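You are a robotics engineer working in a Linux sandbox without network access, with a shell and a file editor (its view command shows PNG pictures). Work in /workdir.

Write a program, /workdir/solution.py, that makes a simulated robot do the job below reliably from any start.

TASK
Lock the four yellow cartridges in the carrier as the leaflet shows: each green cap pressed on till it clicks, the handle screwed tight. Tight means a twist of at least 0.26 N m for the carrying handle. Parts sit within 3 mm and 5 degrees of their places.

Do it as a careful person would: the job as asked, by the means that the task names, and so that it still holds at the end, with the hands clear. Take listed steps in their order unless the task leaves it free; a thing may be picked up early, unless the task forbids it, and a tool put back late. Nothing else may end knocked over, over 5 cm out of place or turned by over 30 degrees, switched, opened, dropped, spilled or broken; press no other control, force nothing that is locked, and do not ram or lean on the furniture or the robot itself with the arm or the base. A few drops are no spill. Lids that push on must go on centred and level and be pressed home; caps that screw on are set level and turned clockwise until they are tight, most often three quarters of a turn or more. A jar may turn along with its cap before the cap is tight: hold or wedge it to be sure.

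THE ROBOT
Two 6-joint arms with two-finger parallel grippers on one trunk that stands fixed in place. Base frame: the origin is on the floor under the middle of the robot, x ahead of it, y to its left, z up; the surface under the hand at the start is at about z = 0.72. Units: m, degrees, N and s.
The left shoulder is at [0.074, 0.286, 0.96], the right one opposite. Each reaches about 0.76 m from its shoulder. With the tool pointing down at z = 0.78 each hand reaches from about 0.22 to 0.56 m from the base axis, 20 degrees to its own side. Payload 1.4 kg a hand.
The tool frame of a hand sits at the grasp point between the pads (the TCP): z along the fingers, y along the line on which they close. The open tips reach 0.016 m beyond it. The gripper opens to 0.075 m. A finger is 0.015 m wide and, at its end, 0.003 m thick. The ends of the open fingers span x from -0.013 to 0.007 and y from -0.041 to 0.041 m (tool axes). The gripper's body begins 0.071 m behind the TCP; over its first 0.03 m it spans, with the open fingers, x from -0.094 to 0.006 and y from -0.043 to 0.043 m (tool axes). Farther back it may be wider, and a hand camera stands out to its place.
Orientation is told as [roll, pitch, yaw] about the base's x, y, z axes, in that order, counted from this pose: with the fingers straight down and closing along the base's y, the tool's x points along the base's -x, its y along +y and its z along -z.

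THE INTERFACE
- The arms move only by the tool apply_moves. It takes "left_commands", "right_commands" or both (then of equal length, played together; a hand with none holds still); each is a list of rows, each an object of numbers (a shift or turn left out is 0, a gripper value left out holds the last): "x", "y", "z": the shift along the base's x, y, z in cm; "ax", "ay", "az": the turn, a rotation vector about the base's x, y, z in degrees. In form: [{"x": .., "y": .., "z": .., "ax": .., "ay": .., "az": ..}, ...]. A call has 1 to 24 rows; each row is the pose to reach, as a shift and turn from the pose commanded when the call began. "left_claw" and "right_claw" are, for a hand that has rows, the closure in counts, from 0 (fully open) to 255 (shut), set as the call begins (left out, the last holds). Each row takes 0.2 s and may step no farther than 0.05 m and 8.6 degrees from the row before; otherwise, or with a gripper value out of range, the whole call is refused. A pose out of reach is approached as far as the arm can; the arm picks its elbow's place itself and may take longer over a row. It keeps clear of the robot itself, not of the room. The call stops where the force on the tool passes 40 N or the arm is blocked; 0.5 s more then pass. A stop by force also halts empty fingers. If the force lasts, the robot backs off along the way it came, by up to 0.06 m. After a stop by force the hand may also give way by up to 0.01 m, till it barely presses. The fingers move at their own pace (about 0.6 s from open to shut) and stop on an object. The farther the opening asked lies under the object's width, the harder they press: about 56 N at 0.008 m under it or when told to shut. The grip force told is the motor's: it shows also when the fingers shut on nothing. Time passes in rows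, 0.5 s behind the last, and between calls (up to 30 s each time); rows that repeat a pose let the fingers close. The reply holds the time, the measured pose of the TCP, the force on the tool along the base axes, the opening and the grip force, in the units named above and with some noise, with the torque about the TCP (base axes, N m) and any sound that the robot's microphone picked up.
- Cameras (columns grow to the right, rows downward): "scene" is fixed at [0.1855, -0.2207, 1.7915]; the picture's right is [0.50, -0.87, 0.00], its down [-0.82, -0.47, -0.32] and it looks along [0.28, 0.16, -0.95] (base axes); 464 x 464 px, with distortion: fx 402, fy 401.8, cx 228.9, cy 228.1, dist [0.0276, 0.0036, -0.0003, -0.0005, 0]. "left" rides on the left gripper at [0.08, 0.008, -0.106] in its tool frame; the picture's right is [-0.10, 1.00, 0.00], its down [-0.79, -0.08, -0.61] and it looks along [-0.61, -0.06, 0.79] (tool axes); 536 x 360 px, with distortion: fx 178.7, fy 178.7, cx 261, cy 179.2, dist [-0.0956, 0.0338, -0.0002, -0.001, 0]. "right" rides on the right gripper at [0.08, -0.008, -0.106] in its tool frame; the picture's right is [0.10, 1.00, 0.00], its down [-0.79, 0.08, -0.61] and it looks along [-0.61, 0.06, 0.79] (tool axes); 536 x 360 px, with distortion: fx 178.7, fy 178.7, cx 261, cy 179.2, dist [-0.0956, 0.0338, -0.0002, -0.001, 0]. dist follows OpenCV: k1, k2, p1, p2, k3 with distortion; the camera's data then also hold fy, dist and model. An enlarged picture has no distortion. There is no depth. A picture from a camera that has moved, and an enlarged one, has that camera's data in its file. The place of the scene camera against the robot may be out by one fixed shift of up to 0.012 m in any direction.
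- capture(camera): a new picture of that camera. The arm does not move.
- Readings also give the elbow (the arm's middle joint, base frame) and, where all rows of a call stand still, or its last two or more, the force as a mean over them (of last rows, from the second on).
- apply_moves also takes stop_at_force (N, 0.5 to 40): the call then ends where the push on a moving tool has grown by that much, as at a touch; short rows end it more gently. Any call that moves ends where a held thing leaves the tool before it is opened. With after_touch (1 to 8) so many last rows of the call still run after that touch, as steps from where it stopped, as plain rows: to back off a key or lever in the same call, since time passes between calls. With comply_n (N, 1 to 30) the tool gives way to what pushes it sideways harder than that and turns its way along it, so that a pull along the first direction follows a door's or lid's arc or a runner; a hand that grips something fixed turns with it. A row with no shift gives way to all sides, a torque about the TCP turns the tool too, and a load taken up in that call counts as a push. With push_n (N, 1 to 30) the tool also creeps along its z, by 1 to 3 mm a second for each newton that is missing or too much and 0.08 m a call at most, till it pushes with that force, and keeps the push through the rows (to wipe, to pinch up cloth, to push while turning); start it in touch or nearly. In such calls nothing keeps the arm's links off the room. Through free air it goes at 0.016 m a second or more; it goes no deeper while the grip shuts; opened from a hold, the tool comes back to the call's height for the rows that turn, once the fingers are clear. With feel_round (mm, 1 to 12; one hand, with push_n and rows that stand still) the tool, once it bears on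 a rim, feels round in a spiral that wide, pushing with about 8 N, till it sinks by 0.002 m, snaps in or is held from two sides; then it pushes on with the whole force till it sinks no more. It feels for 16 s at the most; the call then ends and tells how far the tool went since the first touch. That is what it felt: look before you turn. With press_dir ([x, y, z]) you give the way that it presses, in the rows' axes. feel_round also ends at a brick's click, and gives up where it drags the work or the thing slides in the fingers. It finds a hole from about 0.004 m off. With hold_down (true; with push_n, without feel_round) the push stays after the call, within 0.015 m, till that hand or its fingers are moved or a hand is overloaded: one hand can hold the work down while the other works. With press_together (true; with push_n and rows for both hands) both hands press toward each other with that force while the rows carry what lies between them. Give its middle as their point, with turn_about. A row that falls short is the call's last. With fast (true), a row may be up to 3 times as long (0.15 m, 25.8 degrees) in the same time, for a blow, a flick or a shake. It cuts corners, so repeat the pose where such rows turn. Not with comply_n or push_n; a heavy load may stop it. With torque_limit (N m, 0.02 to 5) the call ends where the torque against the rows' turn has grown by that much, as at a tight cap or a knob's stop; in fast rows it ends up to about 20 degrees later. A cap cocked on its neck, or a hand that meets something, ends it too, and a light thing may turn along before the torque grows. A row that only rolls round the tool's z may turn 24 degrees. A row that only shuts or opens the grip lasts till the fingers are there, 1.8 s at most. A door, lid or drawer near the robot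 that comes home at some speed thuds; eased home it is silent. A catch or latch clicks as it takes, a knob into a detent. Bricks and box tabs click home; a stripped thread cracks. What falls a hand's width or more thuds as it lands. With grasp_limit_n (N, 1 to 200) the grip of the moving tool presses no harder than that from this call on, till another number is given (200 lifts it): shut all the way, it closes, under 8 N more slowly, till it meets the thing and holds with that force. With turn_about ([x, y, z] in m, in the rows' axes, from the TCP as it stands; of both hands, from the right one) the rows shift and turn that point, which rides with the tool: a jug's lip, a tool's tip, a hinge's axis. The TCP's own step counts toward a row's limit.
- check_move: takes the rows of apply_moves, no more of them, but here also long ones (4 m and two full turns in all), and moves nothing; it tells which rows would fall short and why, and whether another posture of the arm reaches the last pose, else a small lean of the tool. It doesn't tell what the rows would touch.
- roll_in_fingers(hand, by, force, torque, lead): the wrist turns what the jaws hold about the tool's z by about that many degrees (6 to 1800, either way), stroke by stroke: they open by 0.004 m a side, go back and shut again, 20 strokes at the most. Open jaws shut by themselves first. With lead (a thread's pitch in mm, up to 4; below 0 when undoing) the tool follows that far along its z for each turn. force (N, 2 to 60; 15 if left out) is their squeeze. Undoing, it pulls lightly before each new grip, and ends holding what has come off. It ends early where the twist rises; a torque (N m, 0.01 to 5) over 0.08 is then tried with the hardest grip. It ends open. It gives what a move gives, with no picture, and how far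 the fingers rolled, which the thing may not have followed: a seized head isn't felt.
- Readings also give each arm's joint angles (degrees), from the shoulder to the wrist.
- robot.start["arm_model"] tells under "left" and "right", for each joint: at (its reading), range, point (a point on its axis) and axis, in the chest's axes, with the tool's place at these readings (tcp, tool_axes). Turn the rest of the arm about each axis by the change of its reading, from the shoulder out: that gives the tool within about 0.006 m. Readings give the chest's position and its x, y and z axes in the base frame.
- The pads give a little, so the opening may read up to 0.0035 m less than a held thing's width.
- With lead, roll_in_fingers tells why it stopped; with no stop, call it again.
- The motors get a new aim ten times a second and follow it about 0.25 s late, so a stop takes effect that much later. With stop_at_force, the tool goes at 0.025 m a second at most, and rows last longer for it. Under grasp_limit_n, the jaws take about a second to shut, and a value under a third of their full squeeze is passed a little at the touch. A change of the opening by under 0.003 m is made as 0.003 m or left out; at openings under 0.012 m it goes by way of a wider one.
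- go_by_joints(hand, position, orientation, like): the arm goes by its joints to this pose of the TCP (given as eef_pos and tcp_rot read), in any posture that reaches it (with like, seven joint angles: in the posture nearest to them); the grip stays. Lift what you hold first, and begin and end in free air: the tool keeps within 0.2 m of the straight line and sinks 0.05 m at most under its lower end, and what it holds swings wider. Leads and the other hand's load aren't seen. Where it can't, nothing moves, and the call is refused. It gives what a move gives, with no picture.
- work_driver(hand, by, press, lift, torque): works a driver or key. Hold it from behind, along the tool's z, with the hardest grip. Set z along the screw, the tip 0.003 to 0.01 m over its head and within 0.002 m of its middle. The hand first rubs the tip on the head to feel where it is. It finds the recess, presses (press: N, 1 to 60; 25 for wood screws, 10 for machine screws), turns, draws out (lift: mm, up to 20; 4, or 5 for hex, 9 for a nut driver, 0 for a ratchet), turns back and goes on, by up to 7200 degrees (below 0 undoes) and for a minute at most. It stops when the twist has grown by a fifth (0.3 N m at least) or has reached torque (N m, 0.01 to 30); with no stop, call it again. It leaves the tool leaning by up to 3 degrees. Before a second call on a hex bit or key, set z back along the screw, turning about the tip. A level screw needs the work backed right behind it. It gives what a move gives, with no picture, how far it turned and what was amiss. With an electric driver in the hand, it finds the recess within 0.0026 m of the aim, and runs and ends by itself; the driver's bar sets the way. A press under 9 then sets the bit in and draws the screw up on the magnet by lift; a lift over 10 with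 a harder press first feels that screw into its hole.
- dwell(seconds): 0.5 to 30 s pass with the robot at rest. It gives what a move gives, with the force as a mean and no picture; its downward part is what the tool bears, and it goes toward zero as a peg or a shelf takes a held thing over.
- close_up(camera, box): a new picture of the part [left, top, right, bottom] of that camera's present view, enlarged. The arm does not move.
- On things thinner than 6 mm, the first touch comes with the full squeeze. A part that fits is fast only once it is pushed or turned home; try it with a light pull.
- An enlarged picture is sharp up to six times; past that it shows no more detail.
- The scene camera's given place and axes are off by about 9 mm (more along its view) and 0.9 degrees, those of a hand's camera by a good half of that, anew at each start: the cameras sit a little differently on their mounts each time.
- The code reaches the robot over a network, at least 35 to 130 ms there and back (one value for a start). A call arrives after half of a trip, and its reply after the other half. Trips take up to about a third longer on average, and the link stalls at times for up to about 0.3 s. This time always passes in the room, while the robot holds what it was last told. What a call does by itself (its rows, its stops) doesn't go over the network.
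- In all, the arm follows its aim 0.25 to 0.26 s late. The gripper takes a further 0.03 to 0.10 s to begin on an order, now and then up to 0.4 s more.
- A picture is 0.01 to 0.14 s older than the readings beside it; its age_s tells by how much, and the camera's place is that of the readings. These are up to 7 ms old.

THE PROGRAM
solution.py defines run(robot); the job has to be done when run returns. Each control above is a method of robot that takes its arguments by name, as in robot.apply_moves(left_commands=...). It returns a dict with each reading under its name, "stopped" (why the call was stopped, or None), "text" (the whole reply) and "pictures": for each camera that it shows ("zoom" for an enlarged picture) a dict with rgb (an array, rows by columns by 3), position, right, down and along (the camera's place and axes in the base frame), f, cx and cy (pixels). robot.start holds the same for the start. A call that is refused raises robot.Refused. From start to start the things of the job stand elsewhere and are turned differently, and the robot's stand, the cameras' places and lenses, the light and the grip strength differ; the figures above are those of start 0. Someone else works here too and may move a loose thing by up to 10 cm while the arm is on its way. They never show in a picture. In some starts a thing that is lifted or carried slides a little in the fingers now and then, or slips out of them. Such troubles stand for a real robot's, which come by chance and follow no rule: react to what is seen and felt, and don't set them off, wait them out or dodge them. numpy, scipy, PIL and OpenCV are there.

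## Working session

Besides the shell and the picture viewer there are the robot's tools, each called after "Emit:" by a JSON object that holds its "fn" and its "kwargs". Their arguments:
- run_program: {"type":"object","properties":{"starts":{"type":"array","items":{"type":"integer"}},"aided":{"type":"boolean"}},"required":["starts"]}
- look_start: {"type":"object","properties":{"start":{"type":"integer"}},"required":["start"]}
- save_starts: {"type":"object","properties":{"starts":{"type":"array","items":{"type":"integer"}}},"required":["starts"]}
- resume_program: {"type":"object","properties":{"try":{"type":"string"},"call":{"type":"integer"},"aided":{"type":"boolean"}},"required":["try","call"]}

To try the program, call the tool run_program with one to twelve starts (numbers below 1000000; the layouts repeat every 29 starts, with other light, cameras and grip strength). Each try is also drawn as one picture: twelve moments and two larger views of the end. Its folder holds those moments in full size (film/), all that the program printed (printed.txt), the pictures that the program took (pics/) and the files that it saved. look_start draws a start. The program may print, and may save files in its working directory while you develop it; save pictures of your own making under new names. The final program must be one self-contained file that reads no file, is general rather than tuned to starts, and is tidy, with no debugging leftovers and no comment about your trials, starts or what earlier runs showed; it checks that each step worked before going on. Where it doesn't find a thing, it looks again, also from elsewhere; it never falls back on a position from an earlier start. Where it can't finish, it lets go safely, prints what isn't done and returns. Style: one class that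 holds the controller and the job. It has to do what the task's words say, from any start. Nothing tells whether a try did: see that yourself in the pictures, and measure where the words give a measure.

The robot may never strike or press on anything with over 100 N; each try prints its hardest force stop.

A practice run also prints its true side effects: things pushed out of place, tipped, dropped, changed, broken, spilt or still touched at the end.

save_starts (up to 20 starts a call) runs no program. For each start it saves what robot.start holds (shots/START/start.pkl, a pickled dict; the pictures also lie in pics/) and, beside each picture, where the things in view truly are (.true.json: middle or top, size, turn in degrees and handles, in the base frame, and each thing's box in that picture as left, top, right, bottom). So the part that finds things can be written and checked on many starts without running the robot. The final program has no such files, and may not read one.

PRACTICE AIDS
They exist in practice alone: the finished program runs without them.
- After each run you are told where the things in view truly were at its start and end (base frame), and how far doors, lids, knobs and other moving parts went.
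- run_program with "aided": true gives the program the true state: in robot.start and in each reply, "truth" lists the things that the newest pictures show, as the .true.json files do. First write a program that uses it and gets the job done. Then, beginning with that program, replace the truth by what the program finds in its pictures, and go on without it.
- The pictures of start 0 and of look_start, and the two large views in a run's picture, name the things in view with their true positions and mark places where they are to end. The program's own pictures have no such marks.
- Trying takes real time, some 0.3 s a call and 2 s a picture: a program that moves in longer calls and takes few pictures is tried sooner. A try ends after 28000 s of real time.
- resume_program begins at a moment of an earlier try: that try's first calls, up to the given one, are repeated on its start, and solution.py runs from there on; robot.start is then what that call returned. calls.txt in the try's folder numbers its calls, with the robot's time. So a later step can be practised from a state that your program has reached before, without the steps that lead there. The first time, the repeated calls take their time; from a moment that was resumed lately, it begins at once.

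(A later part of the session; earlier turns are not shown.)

```bash
cd /workdir/my; cat src/60_move.py src/70_hands.py
```

```text
    # ------------------------------------------------------------ keeping clear

    def obstacles(self, skip=()):
        blocks = self.body + self.furniture
        for thing in self.things:
            if thing not in skip and thing.on not in self.arms:
                pose = self.pose(thing)
                blocks += [Record(half=box.half, corner=box.corner, at=pose @ box.at) for box in thing.kind.blocks]
        return blocks

    def clearance(self, arm, joints, blocks, opening=None, laden=False):
        """Least gap to the blocks, the other arm and the arm itself for each row of joint angles."""
        points, radii = self.balls(arm, joints, opening)
        beside, beside_radii = self.balls(self.other(arm))
        own = np.full(len(joints), np.inf)
        if laden and arm.held:
            skin = apply(self.true_links(arm, joints)[:, 6] @ arm.held.pose, arm.held.kind.skin)
            points, radii = np.concatenate([points, skin], 1), np.r_[radii, np.zeros(skin.shape[1])]
        few = np.flatnonzero((radii > 0.02) | (np.arange(len(radii)) % 4 == 0))
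        gaps = cdist(points[:, few].reshape(-1, 3), beside[::2]) - beside_radii[::2]
        own = np.minimum(own, (gaps.min(1).reshape(len(joints), -1) - radii[few]).min(1) - 0.03)
        hand = few[few >= 12]
        gaps = norm(points[:, hand, None] - points[:, None, :4], axis=3).min(2) - radii[hand] - radii[0]
        least = np.minimum(np.minimum(own, gaps.min(1)), 0.06)
        x, y, z = (np.ascontiguousarray(points[..., i]) for i in range(3))
        for box in blocks:
            low, high = (box.at[:3, 3] + way * (np.abs(box.at[:3, :3]) @ box.half + 0.09) for way in (-1, 1))
            row, ball = np.nonzero((z < high[2]) & (x > low[0]) & (x < high[0]) & (y > low[1]) & (y < high[1]))
            if len(row):
                np.minimum.at(least, row, block_distance(box, apply(inv(box.at), points[row, ball])) - radii[ball])
        return least

    def room(self, arm, joints):
        return joint_room(joints - arm.errors[OFFSETS])

    def route(self, arm, goal, spread):
        """Corners in joint space of a free way to the goal, by a lazy search over random poses on the way."""
        blocks, ends = self.obstacles(), np.array([self.true_joints(arm), goal])
        end_gaps = self.clearance(arm, ends, blocks, laden=True)

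        def roomy(joints):
            away = norm((joints[:, None] - ends) * JOINT_LEVERS, axis=2)
            wanted = np.minimum((end_gaps - 2 * MM + 0.08 * away).min(1), 0.02 / spread ** 0.5)
            return self.clearance(arm, joints, blocks, laden=True) > wanted

        def free(start, end):
            return roomy(np.linspace(start, end, int(norm((end - start) * JOINT_LEVERS) / 0.012) + 3)[1:-1]).all()

        if free(*ends):
            return ends
        random, count = np.random.default_rng(spread), 400 * spread
        stops = between(*self.true_links(arm, ends)[:, 6], np.clip(random.uniform(-0.3, 1.3, count), 0, 1))
        wobble = random.normal([0, 0, 0, -0.01, 0, 0.03], [0.07, 0.07, 0.25, 0.04, 0.04, 0.025], (count, 6))
        wobble *= random.uniform(0.1, 1.5 + 0.5 * spread, (count, 1))
        nodes = self.solve(arm, frame(stops[:, :3, 3] + wobble[:, 3:], (twist(wobble) @ stops)[:, :3, :3]))
        nodes = nodes[self.room(arm, nodes) > 0]
        nodes = np.vstack([ends, nodes[roomy(nodes)]])
        lengths = cdist(nodes * JOINT_LEVERS, nodes * JOINT_LEVERS)
        costs, tested = 0.003 + lengths + 15 * lengths ** 2, set()
        for _ in range(60):
            before, way = dijkstra(costs, indices=0, return_predecessors=True)[1], [1]
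            if before[1] < 0:
                break
            while way[0]:
                way.insert(0, before[way[0]])
            blocked = [(i, j) for i, j in set(zip(way, way[1:])) - tested if not free(nodes[i], nodes[j])]
            tested.update(zip(way, way[1:]))
            for i, j in blocked:
                costs[i, j] = costs[j, i] = 0
            if not blocked:
                corners = [0]
                while corners[-1] < len(way) - 1:
                    here = corners[-1]
                    corners.append(next(k for k in range(len(way) - 1, here, -1)
                                        if k == here + 1 or free(nodes[way[here]], nodes[way[k]])))
                return nodes[way][corners]
        return None

    # ------------------------------------------------------------ moving

    def command(self, arm, joints):
        """Poses to command so that the soft joints, under their load, come to these readings."""
        return arm.shoulder @ link_poses(joints - weight_torques(joints, [arm.load]) / JOINT_STIFFNESS)[..., 6, :, :]

    def bear(self, arm, force, place=None):
        """From the next move on, carry a weight at a place in the tool frame; below zero, press down there."""
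        arm.load = (6, arm.load[1] if place is None else place, force / 9.81)

    def send(self, arm, joints, touching=False, step=0.048, **options):
        """Move through rows of true joint angles. Unless the hand touches, it is taken to rest at its aim."""
        joints = joints - arm.errors[OFFSETS] - arm.errors[SOFTNESS] * weight_torques(joints, LINK_MASSES + [arm.load])
        poses, before = [], arm.aim
        for pose in self.command(arm, joints):
            way = untwist(inv(before) @ pose)
            parts = int(max(norm(way[:3]) / (8.2 * DEG), norm(way[3:]) / step)) + 1
            poses += list(between(before, pose, np.arange(1, parts + 1) / parts))
            before = pose
        for poses in np.array_split(np.array(poses), (len(poses) + 23) // 24):
            shifts = (poses[:, :3, 3] - arm.aim[:3, 3]) * 100
            turns = untwist(poses @ inv(arm.aim))[:, :3] / DEG
            rows = [dict(zip(("x", "y", "z", "ax", "ay", "az"), row)) for row in np.c_[shifts, turns].tolist()]
            self.read(self.robot.apply_moves(**{arm.name + "_commands": rows}, **options))
            arm.aim = poses[-1] if touching else self.command(arm, arm.joints)
            if self.reply["stopped"]:
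                arm.aim = arm.reading
                return False
        return True

    def stay(self, arm, rows=1, **options):
        """Rows that stand still, for the fingers or for pressing."""
        self.read(self.robot.apply_moves(**{arm.name + "_commands": [{"x": 0.0}] * rows}, **options))

    def fingers(self, arm, opening, **options):
        self.stay(arm, **{arm.name + "_claw": round(255 * (1 - np.clip(opening / FULL_OPENING, 0, 1)))}, **options)

    def glide(self, arm, goal, step=0.015, **options):
        """Go straight to a true pose of the tool."""
        start = self.tool(arm)
        way = untwist(inv(start) @ goal)
        rows = int(max(norm(way[3:]), 0.25 * norm(way[:3])) / step) + 1
        return self.send(arm, self.solve(arm, between(start, goal, np.arange(1, rows + 1) / rows)), step=1.5 * step, **options)

    def settle(self, arm, goal, way=UP, within=0.7 * MM):
        """Work the tool against the joints' friction onto the line through a pose along a way."""
        for _ in range(4):
            miss = goal[:3, 3] - self.tool(arm)[:3, 3]
            if norm(np.cross(miss, way)) < within and abs(miss @ way) < 3 * within:
                break
            self.glide(arm, between(self.tool(arm), goal, 0.8))

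    def travel(self, arm, goal):
        """Go to true joint angles on a free way, more slowly where it is narrow."""
        for spread in (1, 2, 4):
            corners = self.route(arm, goal, spread)
            if corners is not None:
                break
        else:
            return False
        line = np.vstack([np.linspace(a, b, int(norm((b - a) * JOINT_LEVERS) / 0.008) + 2)[1:]
                          for a, b in zip(corners, corners[1:])])
        line = np.vstack([corners[0], line])
        tools = self.true_links(arm, line)[:, 6]
        steps = untwist(inv(tools[:-1]) @ tools[1:])
        lengths = np.maximum(norm(steps[:, 3:], axis=1), 0.33 * norm(steps[:, :3], axis=1))
        from_end = np.minimum(np.cumsum(lengths), np.cumsum(lengths[::-1])[::-1])
        gaps = self.clearance(arm, line[1:], self.obstacles(), laden=True)
        pace = np.clip(np.minimum(0.008 + 0.8 * gaps, 0.012 + 0.7 * from_end), 0.008, 0.035 if arm.held else 0.045)
        clock = np.r_[0, np.cumsum(lengths / pace)]
        ticks = np.linspace(0, clock[-1], int(clock[-1]) + 2)[1:]
        return self.send(arm, np.column_stack([np.interp(ticks, clock, angles) for angles in line.T]))

    def park(self, arm):
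        return np.abs(arm.joints - PARKED).max() < 4 * DEG or self.travel(arm, self.true_joints(arm) - arm.joints + PARKED)

    # ------------------------------------------------------------ looking again

    def look(self, arm, *things, whole=True):
        """Look with a hand camera, enlarging the given things. Returns the views."""
        views = []
        if whole:
            views.append(self.picture(arm))
            arm.view = views[-1]
            self.absorb(views[-1], self.things)
        if things:
            to_camera = inv(self.tool(arm) @ arm.view.mount @ twist(arm.errors[MOUNT]))
            points = np.vstack([apply(to_camera @ self.pose(thing), thing.kind.skin) for thing in things])
            pixels = project(arm.view, points).clip(0, arm.view.image.shape[1::-1])
            size = np.array(arm.view.image.shape[1::-1])
            share = np.clip(((np.ptp(pixels, axis=0) + 24) / size).max(), 0.55 * MM * arm.view.focal[0] / points[:, 2].mean() / 2, 1)
            corner = np.clip((pixels.min(0) + pixels.max(0) - share * size) / 2, 0, (1 - share) * size)
            if share < 0.8:
                earlier = [thing.match for thing in self.things]
                views.append(self.picture(arm, [*corner, *(corner + max(share, 1 / 6) * size)]))
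                self.absorb(views[-1], self.things)
                for thing, match in zip(self.things, earlier):
                    thing.match = match if thing.match is None and whole else thing.match
        self.note("look", arm, things, views)
        return views

    # ------------------------------------------------------------ choosing grasps

    def effort(self, arm, tools, thing, lift, width):
        """Cost of coming to, lifting from and leaving each of these tool poses; infinite where it can't be done."""
        back = thing.kind.approach
        stages = np.stack([tools, shift(z=lift) @ tools, tools @ shift(z=-0.4 * back), tools @ shift(z=-back)], -3)
        joints = self.solve(arm, stages)
        room = self.room(arm, joints).min(-1)
        cost, near = np.full(room.shape, np.inf), room > 0
        if near.any():
            gaps = self.clearance(arm, joints[near].reshape(-1, 6), self.obstacles([thing]), opening_for(width))
            gap = (gaps.reshape(-1, 4) - np.array([0, 2, 2, 5]) * MM).min(1)
            strain = ramp(room[near], 20 * DEG, 0) ** 2 + 0.1 * (joints[near][:, 0, 4:] ** 2).sum(1)
            cost[near] = np.where(gap > 2.5 * MM, strain + 2 * ramp(gap, 18 * MM, 0) ** 2, np.inf)
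        return cost

    def efforts(self, thing, place):
        """Table over arms, yaws and grasps of what it costs to hold a thing at a place."""
        kind = thing.kind
        tools = place.pose @ YAWS[:, None] @ kind.grasps
        usable = (kind.yaws | (place.period == 1))[:, None] & (tools[..., 2, 2] < 0.2)
        table = np.full((2,) + usable.shape, np.inf)
        for (row, arm), width in product(zip(table, self.arms), set(kind.widths)):
            some = usable & (kind.widths == width)
            row[some] = self.effort(arm, tools[some], thing, place.hover, width)
        lever = norm((tools[..., :3, 3] - apply(place.pose, kind.middle))[..., :2], axis=-1)
        return table + (kind.mass * lever / 0.01) ** 2

    def stops(self, thing):
        """Free places on the board where a thing can be put down to be grasped anew."""
        kind, blocks = thing.kind, self.body + self.obstacles([thing])[len(self.body) + 2:]
        spots = np.array(list(product(np.arange(0.26, 0.56, 0.02), np.arange(-0.4, 0.45, 0.02), [BOARD_TOP + 0.02])))
        gaps = np.min([block_distance(box, apply(inv(box.at), spots)) for box in blocks], 0)
        reach = norm(np.abs(spots[:, :2]) - [0.06, 0.3], axis=1)
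        merit = np.minimum(gaps, 0.13) + np.minimum(self.inside_board(spots[:, :2]), 0.05) - 0.3 * np.abs(reach - 0.36)
        stops = []
        for _ in range(5):
            spot = spots[merit.argmax()]
            merit[norm(spots - spot, axis=1) < 0.1] = -1
            for rest in kind.rests:
                for yaw in YAWS[:kind.period if lean(rest) % np.pi < DEG else None:3]:
                    pose = shift(*spot[:2], BOARD_TOP) @ yaw @ rest
                    skin = apply(pose, kind.skin)
                    if self.inside_board(spot[:2]) > np.ptp(skin[:, :2], axis=0).max() / 3 + 0.015 and all(
                            block_distance(box, apply(inv(box.at), skin)).min() > 0.015 for box in blocks):
                        stops.append(Record(pose=pose, hover=0.03, period=kind.period, seat=None))
        return stops

    def plan(self, thing, goals, stops=()):
        """The first leg of the cheapest way to bring a thing to one of the goals, perhaps by way of stops."""
        kind, places = thing.kind, [*goals, *stops]
        costs = np.where(kind.yaws[:, None], kind.costs, np.inf)
        tables = np.array([self.efforts(thing, place) for place in places])
        puts = np.array([np.min([np.roll(table, step, 1) for step in range(0, len(YAWS), place.period)], 0)
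                         for table, place in zip(tables, places)])
        left = np.r_[np.zeros(len(goals)), np.full(len(stops), np.inf)][:, None, None, None]
        for _ in range(3 if stops else 0):
            onward = tables[len(goals):] + costs + (puts + left).min(0)
            left[len(goals):] = 3 + onward.min((1, 2, 3), keepdims=True)
        total = self.efforts(thing, Record(pose=self.pose(thing), hover=0.03, period=kind.period)) + costs + puts + left
        place, arm, yaw, grasp = np.unravel_index(total.argmin(), total.shape)
        return Record(thing=thing, goal=places[place], arm=self.arms[arm], grasp=YAWS[yaw] @ kind.grasps[grasp],
                      width=kind.widths[grasp], cost=total.min())

    # ------------------------------------------------------------ taking and putting

    def reach(self, arm, tool):
        return self.room(arm, self.solve(arm, tool)) > -3 * DEG and self.travel(arm, self.solve(arm, tool))

    def take(self, plan):
        """Grasp a thing and lift it. False if it isn't where it was, or the grasp misses."""
        arm, thing, kind = plan.arm, plan.thing, plan.thing.kind
        self.park(self.other(arm))
        if abs(arm.opening - opening_for(plan.width)) > 3 * MM:
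            self.fingers(arm, opening_for(plan.width))
        if not self.reach(arm, self.pose(thing) @ plan.grasp @ shift(z=-kind.approach)):
            return False
        planned = self.middle(thing)
        for back in (0.4 * kind.approach, 0):
            self.doubt(thing, (0, 0, 2), (3, 3, 0))
            self.look(arm, thing)
            if (thing.match or 0) < 0.45 or norm(self.middle(thing) - planned) > 0.012:
                return False
            goal = self.pose(thing) @ plan.grasp @ shift(z=-back)
            self.glide(arm, goal, 0.012)
            self.settle(arm, goal, goal[:3, 2], 1.2 * MM)
        self.note("at grasp", arm, thing, goal)
        self.fingers(arm, 0)
        self.note("shut", arm, thing, goal)
        if abs(arm.opening + 1.5 * MM - plan.width) > 4 * MM:
            self.fingers(arm, opening_for(plan.width))
            self.glide(arm, self.tool(arm) @ shift(z=-kind.approach))
            return False
        off = untwist(inv(self.tool(arm)) @ self.pose(thing) @ plan.grasp) * [0, 1, 0, 1, 0, 1]
        self.believe(thing, arm, twist(off) @ inv(plan.grasp), (0.7, 2, 0.7), (1.5, 0.5, 1.5), np.zeros(3))
        arm.held, arm.width = thing, plan.width
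        self.hold_up(arm)
        self.glide(arm, shift(z=0.04) @ self.tool(arm), 0.01)
        return True

    def carry(self, arm, goal):
        """Bring the held thing over a goal; gives the goal's pose turned as suits the arm, or None."""
        thing = arm.held
        turns = turn(Z, np.arange(0, 360, 5 if goal.period == 1 else 10 * goal.period) * DEG)
        costs = self.effort(arm, goal.pose @ turns @ inv(thing.pose), thing, goal.hover, arm.width)
        for i in np.argsort(costs)[:3]:
            if np.isfinite(costs[i]) and self.reach(arm, shift(z=goal.hover) @ goal.pose @ turns[i] @ inv(thing.pose)):
                return turns[i]
        return None

    def over(self, arm, seat, height=0):
        """Pose of the tool that holds its thing at a height over a seat."""
        return shift(z=height) @ seat @ inv(arm.held.pose)

    def height(self, arm, seat):
        return (self.pose(arm.held) - seat)[2, 3]

    def lean_on(self, arm, force):
        """From the next move on, set the held thing's weight down and press it down with a force."""
        self.bear(arm, -force, arm.held.pose[:3, 3])

    def hold_up(self, arm):
        self.bear(arm, 9.81 * arm.held.kind.mass, apply(arm.held.pose, arm.held.kind.middle)[0])

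    def descend(self, arm, seat, within):
        """Lower the held thing in short steps, with a light push where it lags. False if it catches."""
        while True:
            before = self.height(arm, seat)
            self.hold_up(arm)
            self.glide(arm, self.over(arm, seat, max(before - 7 * MM, -3 * MM)), 0.003, touching=True)
            self.note("sink", arm, seat)
            if self.height(arm, seat) < max(before - 2 * MM, within) and self.height(arm, seat) > within:
                continue
            self.lean_on(arm, 2.5)
            self.glide(arm, self.over(arm, seat, self.height(arm, seat)), 0.003, touching=True)
            self.note("sunk", arm, seat)
            if self.height(arm, seat) < within or self.height(arm, seat) > before - 2.5 * MM:
                return self.height(arm, seat) < within

    def sink(self, arm, seat, entry, within, spacing):
        """Lower the held thing into a seat on the carrier that it may first touch at the height entry.

        Where it catches, it is lifted out and tried a little to the side.
        """
        for aside in ASIDES * spacing:
            self.hold_up(arm)
            self.glide(arm, self.over(arm, self.pose(self.carrier) @ seat, entry + 8 * MM), 0.005, touching=True)
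            self.look(arm, arm.held)
            spot = shift(*aside) @ self.pose(self.carrier) @ seat
            self.glide(arm, self.over(arm, spot, entry + 4 * MM), 0.004)
            self.settle(arm, self.over(arm, spot, entry + 2 * MM))
            if self.descend(arm, spot, within):
                return True
        return False

    def let_go(self, arm, on, spread):
        """Take the load off the hand, open the fingers a little and draw back."""
        thing, tool = arm.held, self.tool(arm)
        self.bear(arm, 0)
        self.glide(arm, tool, 0.004, touching=True)
        pose = self.pose(thing)
        self.fingers(arm, arm.width + 0.012)
        arm.held, arm.aim = None, arm.reading
        self.believe(thing, on, pose if on is None else inv(self.pose(on)) @ pose, (1, 1, 2), (spread,) * 3)
        self.glide(arm, tool @ shift(z=-thing.kind.approach), 0.012)

    def survey(self):
        for arm in self.arms:
            self.balance_white(self.picture(arm))
            self.send(arm, self.true_joints(arm) + np.outer([0.3, 0.6, 1], [0, -5, -3, -6, 0, 0]) * DEG)
        self.furniture.append(block(600, 50, 0, 2000, at=shift(0.4, -0.52)))
        views = []
        for arm in self.arms:
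            self.park(self.other(arm))
            for joints in OUTLOOKS:
                self.travel(arm, joints * [arm.side, 1, 1, 1, arm.side, arm.side])
                views.append(self.picture(arm))
                arm.view = views[-1]
        self.carrier = self.find_carrier(views)
        self.board = self.carrier.pose @ shift(*BOARD_MIDDLE)
        for kind in [CARTRIDGE] * 4 + [YOKE] + [CAP] * 4 + [HANDLE]:
            self.find(self.new_thing(kind), views)
        self.refit(views)
        self.board = self.carrier.pose @ shift(*BOARD_MIDDLE)
        yoke = self.pose(self.of_kind(YOKE)[0])
        self.furniture = [block(1000, 1000, -100, -15, at=self.board), block(*BOARD_HALF / MM, -15, 0, at=self.board),
                          block(600, 50, 0, 2000, at=self.board @ shift(y=-0.545)),
                          block(100, 270, -20, 290, at=self.board @ shift(0.185, -0.22) @ turn(Y, 20 * DEG) @ shift(0.1)),
                          block(90, 90, 0, 12, at=shift(*yoke[:2, 3], BOARD_TOP) @ turn(Z, heading(yoke)))]

    def of_kind(self, kind):
        return [thing for thing in self.things if thing.kind is kind]
```

```bash
cd /workdir/my; cat dev.py; echo -----; cat /workdir/solution.py; echo -----; cat t_stroke.py; echo ----; cat t_plan.py; cat sub.py; ls /workdir/runs
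```

```text
from job import *
import job,pickle,time,os,sys
from mont import mont
np.set_printoptions(precision=1,suppress=True,linewidth=200)
NAMES={'carrier base':CARRIER,'yellow gas cartridge':CARTRIDGE,'yoke plate':YOKE,'green stem cap':CAP,'carrying handle':HANDLE}
KINDS={k.name:k for k in NAMES.values()}
CEN={'carrier':108,'cartridge':95.5,'yoke plate':13,'cap':9,'handle':24.5}
SKIP=('left_','right_','chest','text','pictures','time','truth','head pan')
class Spy:
    def __init__(s,r): s.r=r;s.start=r.start;s.Refused=r.Refused;s.calls=0;s.log=[];s.truth=r.start.get('truth')
    def __getattr__(s,n):
        f=getattr(s.r,n)
        def g(**k):
            s.calls+=1;o=f(**k);s.log.append((n,k,{a:b for a,b in o.items() if a not in('pictures','text')}))
            if o.get('truth'): s.truth=o['truth']
            x={a:b for a,b in o.items() if not a.startswith(SKIP) and b is not None and a!='taken' and 'joints allow' not in a and 'an f, cx' not in a}
            x={a:b for a,b in x.items() if not a.startswith('stopped in')}
            if x and n!='check_move': print(f'   !! #{s.calls}',x)
            return o
        return g
def overlay(J,v,scale=1,things=None):
    im=cv2.resize(np.clip(v.image,0,255).astype(np.uint8),None,fx=scale,fy=scale,interpolation=cv2.INTER_CUBIC)
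    for s in J.sightings(v,J.things if things is None else things):
        for u in s.edges.pixels: cv2.circle(im,tuple(np.round((u*scale+(scale-1)/2)*16).astype(int)),12,(255,0,255),-1,cv2.LINE_AA,4)
    return im
class Dev(CarrierJob):
    pics=True;loud=True;keep=None
    def __init__(s,robot): super().__init__(Spy(robot))
    def err(s,t):
        """estimate minus truth, relative to the carrier, mm"""
        T=s.robot.truth or [];c=apply(s.pose(t),np.array([0,0,CEN[t.kind.name]/1000]))[0]
        b=[o for o in T if o['name']=='carrier base']
        if b and not hasattr(s,'b0'): s.b0=np.array(b[0]['centre'])
        if b: s.b0=np.array(b[0]['centre'])
        o=[o for o in T if NAMES.get(o['name']) is t.kind]
        if not o or not hasattr(s,'b0'): return '?'
        c=c-apply(s.pose(s.carrier),np.array([0,0,.108]))[0]+s.b0
        o=min(o,key=lambda o:norm(c-o['centre']))
        return f"err{(c-o['centre'])*1000} true{(o['centre']-s.b0)*1000+[0,0,108-CEN[t.kind.name]]} tilt {lean(s.pose(t))/DEG:.1f}/{o['tilt']} yaw {o['yaw']}"
    def state(s,arm,tag='',goal=None):
        r=s.reply;n=arm.name;e='' if goal is None else f"miss{(s.tool(arm)-goal)[:3,3]*1000}"
        print(f"  #{s.robot.calls} t{r['time']:.0f} {tag} {e} F{np.array(r.get(n+'_mean force',r[n+'_ft_force']))} T{np.round(r[n+'_wrist_torque'],2).tolist()} w{arm.opening*1000:.1f} g{r[n+'_grasp_force']}")
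    def note(s,w,*a):
        if w=='look':
            arm,things,views=a
            if s.pics:
                for i,v in enumerate(views): cv2.imwrite(f'o{s.robot.calls-len(views)+i+1:03d}.jpg',overlay(s,v)[...,::-1])
            if s.loud: print(f'  #{s.robot.calls} look',*[f"{t.kind.name} m{-1 if t.match is None else t.match:.2f} {s.err(t)}" for t in things],*[f'BAD {t.kind.name} {t.match:.2f}' for t in s.things if t.match is not None and t.match<0.45 and t not in things])
        elif w in('sink','rub','sunk','press') and s.loud:
            d=inv(frame(a[1][:3,3]))@s.pose(a[0].held);r=s.reply;n=a[0].name
            print(f"   #{s.robot.calls} {w} t{r['time']:.0f} at{d[:3,3]*1000} lean{d[:2,2]/DEG} F{np.array(r[n+'_ft_force'])}")
        elif w in('at grasp','shut') and s.loud: s.state(a[0],w,a[2])
    def save(s,name):
        s.at=s.robot.calls;d={k:v for k,v in s.__dict__.items() if k not in('robot','reply')}
        class P(pickle.Pickler):
            def persistent_id(_,o): return next((n for n,k in KINDS.items() if k is o),None)
        P(open(name+'.pkl','wb')).dump(d);pickle.dump(s.robot.log,open('log.pkl','wb'));print('saved',name,'at call',s.at,'t',s.reply['time'],'cpu',round(time.process_time()))
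    def restore_from(s,path):
        class U(pickle.Unpickler):
            def persistent_load(_,n): return KINDS[n]
        s.__dict__.update(U(open(path,'rb')).load());s.robot.calls=s.at;return s
def offline(path):
    J=Dev.__new__(Dev);J.robot=Record(truth=None,calls=0);return J.restore_from(path)
-----
import sys; sys.path.insert(0,'/workdir/my')
from dev import *
def run(robot):
    J=Dev(robot);J.restore_from('/workdir/runs/016_start7/yoke.pkl');J.loud=True
    t=J.of_kind(HANDLE)[0];a=J.arms[1];m=J.middle(t);V=[]
    print(J.pose(t),m)
    for yaw,tilt,roll in [(20,10,0),(20,-15,0),(60,10,40),(-30,10,-40),(20,0,90),(20,0,-90)]:
        G=frame(m)@pointing(yaw*DEG,tilt*DEG)@turn(Z,roll*DEG)@shift(-0.02,0,-0.05)
        if J.clearance(a,J.solve(a,G[None]),J.obstacles())[0]>0.008 and J.reach(a,G):
            J.doubt(t,(2,2,2),(1,1,1));V+=J.look(a,t)
    for v in V: v.like=None
    J.V=V;J.save('handle')
-----
from dev import *
J=offline('/workdir/runs/016_start7/yoke.pkl')
for a in J.arms: a.errors=ERROR_MEAN*0
hs=np.arange(-180,180,5)
for cx in (0.355,0.405,0.455,0.505):
  for cy in (-0.08,-0.03,0.02):
    out=[]
    for a in J.arms:
        best=[]
        for tilt in range(0,81,10):
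            T=shift(cx,cy,0.735+0.2515)@pointing(hs*DEG,tilt*DEG)@shift(z=-0.008)
            ok=(J.room(a,J.solve(a,T))>3*DEG)&(J.room(a,J.solve(a,shift(z=0.01)@T))>0)
            best.append(f'{ok.sum()*5:3d}')
        out.append(a.name[0]+' '+' '.join(best))
    print(cx,f'{cy:5.2f}',*out)
----
from dev import *
import json,glob
def scene(n,flip=False):
    J=offline('/workdir/runs/016_start7/yoke.pkl');J.things=[];J.covariance=J.covariance[:60,:60]
    for a in J.arms: a.errors=ERROR_MEAN.copy();a.joints=PARKED.copy();a.held=None;a.opening=0.075
    T={}
    for f in glob.glob(f'/workdir/shots/{n}/pics/*.true.json'):
        for o in json.load(open(f))['things']: T[(o['name'],tuple(o['centre']))]=o
    for o in T.values():
        k=NAMES.get(o['name'])
        if k is None: continue
        t=J.new_thing(k);tilt=o['tilt']*(-1 if flip and k is HANDLE else 1);yaw=o['yaw']
        if k is CARTRIDGE and tilt>45 and np.sin(yaw*DEG)<0: yaw+=180
        t.pose=frame(o['centre'])@turn(Z,(yaw if k not in(CARRIER,YOKE) else 0)*DEG)@turn(X,tilt*DEG)@shift(z=-CEN[k.name]*MM)
    J.carrier=J.of_kind(CARRIER)[0];J.board=J.carrier.pose@shift(*BOARD_MIDDLE)
    J.furniture=[block(1000,1000,-100,-15,at=J.board),block(*BOARD_HALF/MM,-15,0,at=J.board),block(600,50,0,2000,at=J.board@shift(y=-0.545)),block(100,270,-20,290,at=J.board@shift(0.185,-0.22)@turn(Y,20*DEG)@shift(0.1)),*(block(8,87,0,12,at=J.carrier.pose@shift(0.03+s*0.069,-0.335)) for s in (1,-1))]
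    J.body=[block(300,440,0,860,at=shift(-0.135)),drum(50,860,1800,shift(-0.1)),*(drum(50,-100,20,a.shoulder) for a in J.arms)]
    return J
def desc(p):
    g=inv(turn(Z,heading(p.grasp)))@p.grasp
    return f"{p.arm.name[0]}{p.cost:.1f}/{180-lean(p.grasp)/DEG:.0f}"+('' if p.goal.seat is not None else f"→stop({p.goal.pose[0,3]:.2f},{p.goal.pose[1,3]:.2f},{lean(p.goal.pose)/DEG:.0f})")
def do(J,things,seats,hover,period):
    out=[]
    while things:
        goals=[Record(pose=J.carrier.pose@s,seat=s,hover=hover,period=period) for s in seats]
        ps=[J.plan(t,goals) for t in things];p=min(ps,key=lambda p:p.cost)
        if p.cost>7:
            ps+=[J.plan(t,goals,J.stops(t)) for t in things];p=min(ps,key=lambda p:p.cost)
        out.append(desc(p))
        if p.cost==np.inf or len(out)>9: out.append('FAIL');break
        p.thing.pose=p.goal.pose
        if p.goal.seat is not None: things=[t for t in things if t is not p.thing];seats=[s for s in seats if s is not p.goal.seat]
    return out
if __name__=='__main__':
  for n in map(int,sys.argv[1:]):
    t0=time.time();J=scene(n);out=[]
    for pair in (POCKETS[:2],POCKETS[2:]):
        for k in range(2):
            cans=[t for t in J.of_kind(CARTRIDGE) if not t.done];seats=[shift(*p,0.0074) for p in pair if all(norm((J.carrier.pose@shift(*p))[:2,3]-t.pose[:2,3])>0.01 for t in J.of_kind(CARTRIDGE))]
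            for _ in range(4):
                if not cans: break
                goals=[Record(pose=J.carrier.pose@s,seat=s,hover=0.035,period=1) for s in seats]
                ps=[J.plan(t,goals) for t in cans];p=min(ps,key=lambda p:p.cost)
                if p.cost>7: ps+=[J.plan(t,goals,J.stops(t)) for t in cans];p=min(ps,key=lambda p:p.cost)
                out.append(desc(p))
                if p.cost==np.inf: break
                p.thing.pose=p.goal.pose
                if p.goal.seat is not None: p.thing.done=True;break
    out+=['|']+do(J,J.of_kind(YOKE),[shift(z=0.18)],0.046,9)
    out+=['|']+do(J,J.of_kind(CAP),[shift(*p,0.189) for p in POCKETS],0.022,1)
    for h in J.of_kind(HANDLE):
        p0=h.pose
        out+=['|']+do(J,[h],[shift(z=0.214)],0.015,1)
        h.pose=frame(apply(p0,HANDLE.middle)[0])@turn(Z,np.pi)@frame(-apply(p0,HANDLE.middle)[0])@p0
        out+=['|']+do(J,[h],[shift(z=0.214)],0.015,1)
    print(n,*out,f'{time.time()-t0:.0f}s',flush=True)
def sub(p,a,b):
    p='/workdir/my/src/'+p if p[0].isdigit() else p
    s=open(p).read();assert s.count(a)==1,(p,a,s.count(a));open(p,'w').write(s.replace(a,b))
def cut(p,a,b,new):
    p='/workdir/my/src/'+p if p[0].isdigit() else p
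    s=open(p).read();assert s.count(a)==1,(p,a,s.count(a));i=s.index(a);j=s.index(b,i+1) if b else len(s);open(p,'w').write(s[:i]+new+s[j:])
002_start0
003_start0
004_start5
004_start8
005_start7
005_start8
005_start9
006_start11
007_start0
008_start0
008_start3
008_start4
009_start1
009_start10
009_start12
009_start13
009_start14
009_start15
009_start19
009_start6
010_start7
011_start7
012_start7
013_start7
014_start7
015_start7
016_start7
017_start7
018_start7
```

```bash
cd /workdir/my; cat src/30_vision.py; ls /workdir/runs/018_start7; cat /workdir/runs/018_start7/printed.txt | tail -40
```

```text
# ---------------------------------------------------------------- pictures

def likeness(rgb):
    """How much each white-balanced pixel looks like each paint, from 0 to 1."""
    red, green, blue = np.moveaxis(rgb, -1, 0)
    total = red + green + blue + 12
    warm, leafy = (red - blue) / total, (green - (red + blue) / 2) / total
    is_blue = ramp(-warm - leafy, 0.05, 0.2)
    is_green = ramp(leafy - 0.5 * warm, 0.04, 0.2)
    is_yellow = ramp(warm + 3 * leafy, 0.31, 0.5) * ramp(warm, 0.1, 0.25)
    is_grey = ramp(np.abs(warm) + np.abs(leafy), 0.125, 0.065)
    return np.stack([0 * total, is_blue, is_green, is_yellow, is_grey * ramp(total, 350, 250), is_grey], -1)


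def project(view, points):
    """Pixels of points given in the camera's frame; far outside the picture if the lens can't see them."""
    depth = np.maximum(points[..., 2], 1e-4)
    x, y = points[..., 0] / depth, points[..., 1] / depth
    r2 = np.minimum(x * x + y * y, 9)
    k1, k2, p1, p2, k3 = view.distortion
    gain = 1 + r2 * (k1 + r2 * (k2 + r2 * k3))
    x, y = x * gain + 2 * p1 * x * y + p2 * (r2 + 2 * x * x), y * gain + p1 * (r2 + 2 * y * y) + 2 * p2 * x * y
    return np.clip(np.stack([x, y], -1) * view.focal + view.centre, -9000, 9000)


def sample(image, pixels, border=cv2.BORDER_REPLICATE):
    return cv2.remap(image, pixels.astype(np.float32), None, cv2.INTER_LINEAR, borderMode=border)


def ray_hits(solid, eye, rays):
    """Multiple of each ray at which it first meets a solid (all in the solid's frame), and the paint there."""
    with np.errstate(all="ignore"):
        if solid.profile is None:
            depth = (np.array([0, solid.top]) - eye[2]) / rays[:, 2:]
            spot = np.abs(eye[:2] + depth[..., None] * rays[:, None, :2])
            inside = norm(np.maximum(spot - solid.half + solid.corner, 0), axis=2) < solid.corner
            inside &= (norm(spot - POCKETS[1], axis=2) >= solid.hole) & (depth > 0)
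            return np.where(inside, depth, np.inf).min(1), np.full(len(rays), BLUE)
        (r0, z0), (r1, z1) = solid.profile[:-1].T, solid.profile[1:].T
        flat = z0 == z1
        slope = np.where(flat, 0, (r1 - r0) / (z1 - z0))
        rise, radius = rays[:, 2:], r0 + slope * (eye[2] - z0)
        square, mixed = (rays[:, :2] ** 2).sum(1, keepdims=True), rays[:, :2] @ eye[:2, None]
        a, b = square - (slope * rise) ** 2, mixed - radius * slope * rise
        root = np.sqrt(b * b - a * (eye[:2] @ eye[:2] - radius ** 2))
        depth = np.full(a.shape, np.inf)
        for hit in ((-b - root) / a, (-b + root) / a):
            z = eye[2] + hit * rise
            depth = np.where(((z - z0) * (z - z1) <= 0) & (hit > 0) & (hit < depth), hit, depth)
        hit = (z0 - eye[2]) / rise
        r = np.sqrt(eye[:2] @ eye[:2] + 2 * hit * mixed + hit * hit * square)
        depth = np.where(flat, np.where(((r - r0) * (r - r1) <= 0) & (hit > 0), hit, np.inf), depth)
        return depth.min(1), solid.paint[depth.argmin(1)]


def cast(scene, rays):
    """First hits of rays from the origin in a scene of (pose, part) pairs: depths and paints."""
    depth, paint = np.full(len(rays), np.inf), np.full(len(rays), OTHER)
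    ways = rays / norm(rays, axis=1, keepdims=True)
    for pose, kind in scene:
        middle = apply(pose, kind.skin.mean(0))[0]
        size = norm(kind.skin - kind.skin.mean(0), axis=1).max() + 5 * MM
        near = np.flatnonzero(middle @ middle - (ways @ middle) ** 2 < size ** 2)
        for solid in kind.solids if len(near) else ():
            back = inv(pose @ solid.at)
            hit, colour = ray_hits(solid, back[:3, 3], rays[near] @ back[:3, :3].T)
            paint[near] = np.where(hit < depth[near], colour, paint[near])
            depth[near] = np.minimum(hit, depth[near])
    return depth, paint


def ring(radius, step):
    count = int(np.clip(2 * np.pi * radius / step, 16, 120))
    return turn(Z, (np.arange(count) + 0.5) * 2 * np.pi / count)[:, :3, 0]


def edge_rows(points, along, outward, paint):
    return np.column_stack([*np.broadcast_arrays(points, along, outward), np.broadcast_to(paint, len(points))])


def plate_edges(solid, eye, step):
    """Edges of a plate as seen from eye, in rows of point, direction, outward direction and paint."""
    straight = solid.half - solid.corner
    round_ = ring(solid.corner, step)
    points, normals = [round_ * solid.corner + np.sign(round_) * straight], [round_]
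    line = np.linspace(-straight, straight, int(2 * straight / step) + 2)[:, None]
    for out in turn(Z, np.arange(4) * 90 * DEG)[:, :3, 0]:
        points.append(out * solid.half + line * np.cross(UP, out))
        normals.append(out + 0 * line)
    for pocket in POCKETS if solid.hole else ():
        points.append(ring(solid.hole, step) * solid.hole + [*pocket, 0])
        normals.append(-ring(solid.hole, step))
    points, normals = np.vstack(points), np.vstack(normals)
    upper = (((eye - points) * normals).sum(1) > 0) != (eye[2] > solid.top)
    points[:, 2] = upper * solid.top
    return edge_rows(points, np.cross(UP, normals), normals + np.outer(2 * upper - 1, UP), BLUE)


def lathe_edges(solid, eye, step):
    """Edges of a solid of revolution as seen from eye, in the same rows."""
    corners, paint, rows = solid.profile, solid.paint, []
    slopes = np.diff(corners, axis=0) / norm(np.diff(corners, axis=0), axis=1, keepdims=True)
    normals = slopes[:, ::-1] * [1, -1]

    def swept(out, pair):
        return out * pair[..., :1] + UP * pair[..., 1:]

    for i in range(1, len(slopes)):
        out = ring(corners[i, 0], step)
        points, along = swept(out, corners[i]), np.cross(UP, out)
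        before, after = swept(out, normals[i - 1]), swept(out, normals[i])
        see_before, see_after = (((eye - points) * normal).sum(1) > 0 for normal in (before, after))
        convex = normals[i - 1] @ slopes[i] < 0
        if convex:
            rim = edge_rows(points, along, before + after, np.where(see_before, paint[i - 1], paint[i]))
            rows.append(rim[see_before != see_after])
        if paint[i - 1] != paint[i]:
            k, way, seen = (i, -1, see_after) if paint[i - 1] == STEEL else (i - 1, 1, see_before)
            border = edge_rows(points, along, way * swept(out, slopes[k]), paint[k])
            rows.append(border[see_before & see_after if convex else seen])
        elif convex and i not in solid.smooth and paint[i] != STEEL:
            rows.append(edge_rows(points, along, before, paint[i])[see_before & see_after])
    for i in np.flatnonzero(normals[:, 0] > 0.2):
        cosine = normals[i] @ (corners[i] - [0, eye[2]]) / (normals[i, 0] * norm(eye[:2]) + 1e-12)
        count = round(norm(corners[i + 1] - corners[i]) / step)
        line = corners[i] + np.outer(np.arange(count) + 0.5, corners[i + 1] - corners[i]) / max(count, 1)
        for way in (1, -1) if abs(cosine) < 1 else ():
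            out = turn(Z, np.arctan2(eye[1], eye[0]) + way * np.arccos(cosine))[:3, 0]
            rows.append(edge_rows(swept(out, line), swept(out, slopes[i]), swept(out, normals[i]), paint[i]))
    return np.vstack(rows)


def visible_edges(view, pose, kind, scene, hulls):
    """Points on the edges that a part should show, with their pixels and outward normals.

    The part's pose, the scene and the hulls of the robot are given in the camera's frame.
    """
    step = 6 * max(norm(apply(pose, kind.middle)), 0.08) / view.focal[0]
    rows = []
    for solid in kind.solids:
        edges = (plate_edges if solid.profile is None else lathe_edges)(solid, inv(pose @ solid.at)[:3, 3], step)
        edges[:, :9] = (edges[:, :9].reshape(-1, 3) @ solid.at[:3, :3].T).reshape(-1, 9)
        edges[:, :3] += solid.at[:3, 3]
        rows.append(edges)
    rows = np.vstack(rows)
    pixels = project(view, apply(pose, rows[:, :3]))
    rows = rows[((pixels > 4) & (pixels < np.array(view.image.shape[1::-1]) - 5)).all(1)]
    points, paint = apply(pose, rows[:, :3]), rows[:, 9].astype(int)
    pixels, distance = project(view, points), norm(points, axis=1)
    along, outward = (project(view, points + 1e-4 * rows[:, i:i + 3] @ pose[:3, :3].T) - pixels for i in (3, 6))
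    normals = along[:, ::-1] * [1, -1] / (norm(along, axis=1, keepdims=True) + 1e-12)
    normals *= np.where((normals * outward).sum(1, keepdims=True) < 0, -1, 1)
    aside = np.c_[normals, 0 * distance] * points[:, 2:] / view.focal[0] * 1.5
    depth, met = (found.reshape(2, -1) for found in cast(scene, np.vstack([points + aside, points - aside])))
    keep = depth[0] * distance > distance - 5 * MM - 2 * norm(aside, axis=1)
    keep &= (depth[1] * distance > distance - 60 * MM) & (met[1] == paint)
    keep &= (met[0] != paint) | (paint == BLUE) | (paint == GREEN)
    for _, planes in hulls:
        toward = (points + aside) @ planes[:, :3].T + 1e-12
        crossing = -planes[:, 3] / toward
        enter, leave = np.where(toward < 0, crossing, 0).max(1), np.where(toward > 0, crossing, np.inf).min(1)
        keep &= (enter > leave) | ((enter > 1) & (paint < BLACK))
    return Record(points=rows[keep, :3], pixels=pixels[keep], normals=normals[keep], paint=paint[keep],
                  inner=(met[0] == paint)[keep])


def seek_edges(view, edges, reach):
    """For each edge point, the offset along its normal of the best edge in the picture, and its strength."""
    steps = np.arange(-int(reach) - 4, int(reach) + 5)
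    line = edges.pixels[:, None] + steps[:, None] * edges.normals[:, None]
    along = edges.normals[:, None, ::-1] * [1, -1]
    colours = sum(sample(view.image, line + aside * along) for aside in (-1.5, 0, 1.5)) / 3
    change = norm(colours[:, 4:-2] - colours[:, 2:-4], axis=2)
    contrast = change / (colours[:, 3:-3].mean(2) + 20)
    like = np.take_along_axis(likeness(colours), edges.paint[:, None, None], 2)[..., 0]
    fits = np.where(edges.inner[:, None], like[:, :-6] * like[:, 6:], np.clip(like[:, :-6] - like[:, 6:], 0, 1))
    peak = np.pad((change[:, 1:-1] >= change[:, 2:]) & (change[:, 1:-1] > change[:, :-2]), ((0, 0), (1, 1)))
    strength, steps = ramp(contrast, 0, 0.12) * fits * peak, steps[3:-3]
    score = strength * (0.3 + 0.7 * ramp(contrast, 0, 0.5)) * np.exp(-(steps / reach) ** 2)
    row, best = np.arange(len(score)), score.argmax(1).clip(1, len(steps) - 2)
    low, mid, high = (change[row, best + i] for i in (-1, 0, 1))
    return steps[best] + np.clip(0.5 * (low - high) / (low - 2 * mid + high - 1e-6), -0.5, 0.5), strength[row, best]


def slide_edges(view, edges, colour, reach):
    """Shift in pixels that lays the whole outline best over a patch of its colour."""
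    outer = ~edges.inner & (edges.paint == colour)
    pixels, normals = edges.pixels[outer], edges.normals[outer]
    if not len(pixels):
        return np.zeros(2)
    shifts = np.array(list(product(np.linspace(-reach, reach, 25), repeat=2)))
    like, band = np.ascontiguousarray(view.like[..., colour]), max(2, reach / 12)
    score = sum(way * sample(like, pixels - way * band * normals + shifts[:, None]).mean(1) for way in (1, -1))
    return shifts[(score - 0.05 * (shifts ** 2).sum(1) / reach ** 2).argmax()]


def edge_slopes(view, pose, edges):
    """Pixels by which the edge points move outward with a step of the part, and with its seeming swell."""
    points = apply(pose, edges.points)
    moved = project(view, points[:, None] + 1e-5 * pose[:3, :3].T) - project(view, points)[:, None]
    slope = (moved * edges.normals[:, None]).sum(2) / 1e-5
    swell = np.hypot(0.3, 0.2 * MM * norm(slope, axis=1)) * ~edges.inner
    return np.c_[np.cross(edges.points, slope), slope, swell]


def edge_information(pose, slopes, offsets, weights):
    """What edge offsets tell of a part's pose, allowing for swell and for flaws of the model."""
    sight = inv(pose)[:3, 3]
    flaws = np.diag(np.repeat([0.15 * DEG, 0.2 * MM], 3) ** 2)
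    flaws[3:, 3:] += np.outer(sight, sight) * 0.004 ** 2
    nuisance = np.c_[slopes[:, :6] @ np.linalg.cholesky(flaws), slopes[:, 6]]
    both = np.c_[nuisance, slopes[:, :6], offsets]
    gram = both.T @ (both * weights[:, None])
    gram = gram[7:, 7:] - gram[7:, :7] @ np.linalg.solve(gram[:7, :7] + np.eye(7), gram[:7, 7:])
    return gram[:6, :6], gram[:6, 6]


CELL = 3 * MM
TABLE_CELLS = np.stack(np.meshgrid(np.arange(0.13, 0.86, CELL), np.arange(-0.54, 0.62, CELL), indexing="ij"), -1)


def footprints(kind, rest):
    """Headings of a part at rest, each with a filter that answers to its patch on a map of the table."""
    reach = int(norm(apply(rest, kind.skin)[:, :2], axis=1).max() / CELL) + 6
    cells = np.stack(np.meshgrid(*[np.arange(-reach, reach + 1) * CELL] * 2, indexing="ij"), -1)
    rays = np.c_[cells.reshape(-1, 2), np.full(cells.size // 2, -9.0)]
    level = lean(rest) % np.pi < DEG
    span = 360 if not level else 1 if kind.solids[0].profile is not None else 90
    for angle in (np.arange(0, span, 10) - 40) * DEG:
        paint = cast([(shift(z=-9.0) @ turn(Z, angle) @ rest, kind)], rays)[1].reshape(cells.shape[:2])
        inside = (paint != OTHER if level else paint == kind.colour).astype(np.uint8)
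        around = cv2.dilate(inside, np.ones((9, 9))) - cv2.dilate(inside, np.ones((3, 3)))
        yield angle, (inside / inside.sum() - 0.7 * around / around.sum()).astype(np.float32)

calls.txt
film
film.png
handle.pkl
log.pkl
o301.jpg
o302.jpg
o304.jpg
o305.jpg
o307.jpg
o308.jpg
o310.jpg
o311.jpg
o314.jpg
o315.jpg
pics
printed.txt
solution.py
[[-1.  -0.   0.2  0.3]
 [ 0.2  0.2  1.  -0.2]
 [-0.   1.  -0.2  0.8]
 [ 0.   0.   0.   1. ]] [ 0.3 -0.2  0.7]
  #302 look handle m0.62 err[ 0.2 -0.2 -0.9] true[-133.  -155.   -11.5] tilt 102.5/103 yaw 170.0 BAD cartridge 0.00 BAD cartridge 0.00 BAD yoke plate 0.33
  #305 look handle m0.57 err[ 0.3 -0.  -0.8] true[-133.  -155.   -11.5] tilt 102.7/103 yaw 170.0 BAD cartridge 0.00 BAD cartridge 0.00
  #308 look handle m0.61 err[ 0.4 -0.1 -1.2] true[-133.  -155.   -11.5] tilt 102.8/103 yaw 170.0 BAD cartridge 0.00
  #311 look handle m0.85 err[ 0.2 -0.4 -1.7] true[-133.  -155.   -11.5] tilt 101.9/103 yaw 170.0 BAD cartridge 0.44
  #315 look handle m0.61 err[-0.4  0.4 -1.7] true[-133.  -155.   -11.5] tilt 102.8/103 yaw 170.0 BAD cartridge 0.07
saved handle at call 315 t 496.3 cpu 3
```

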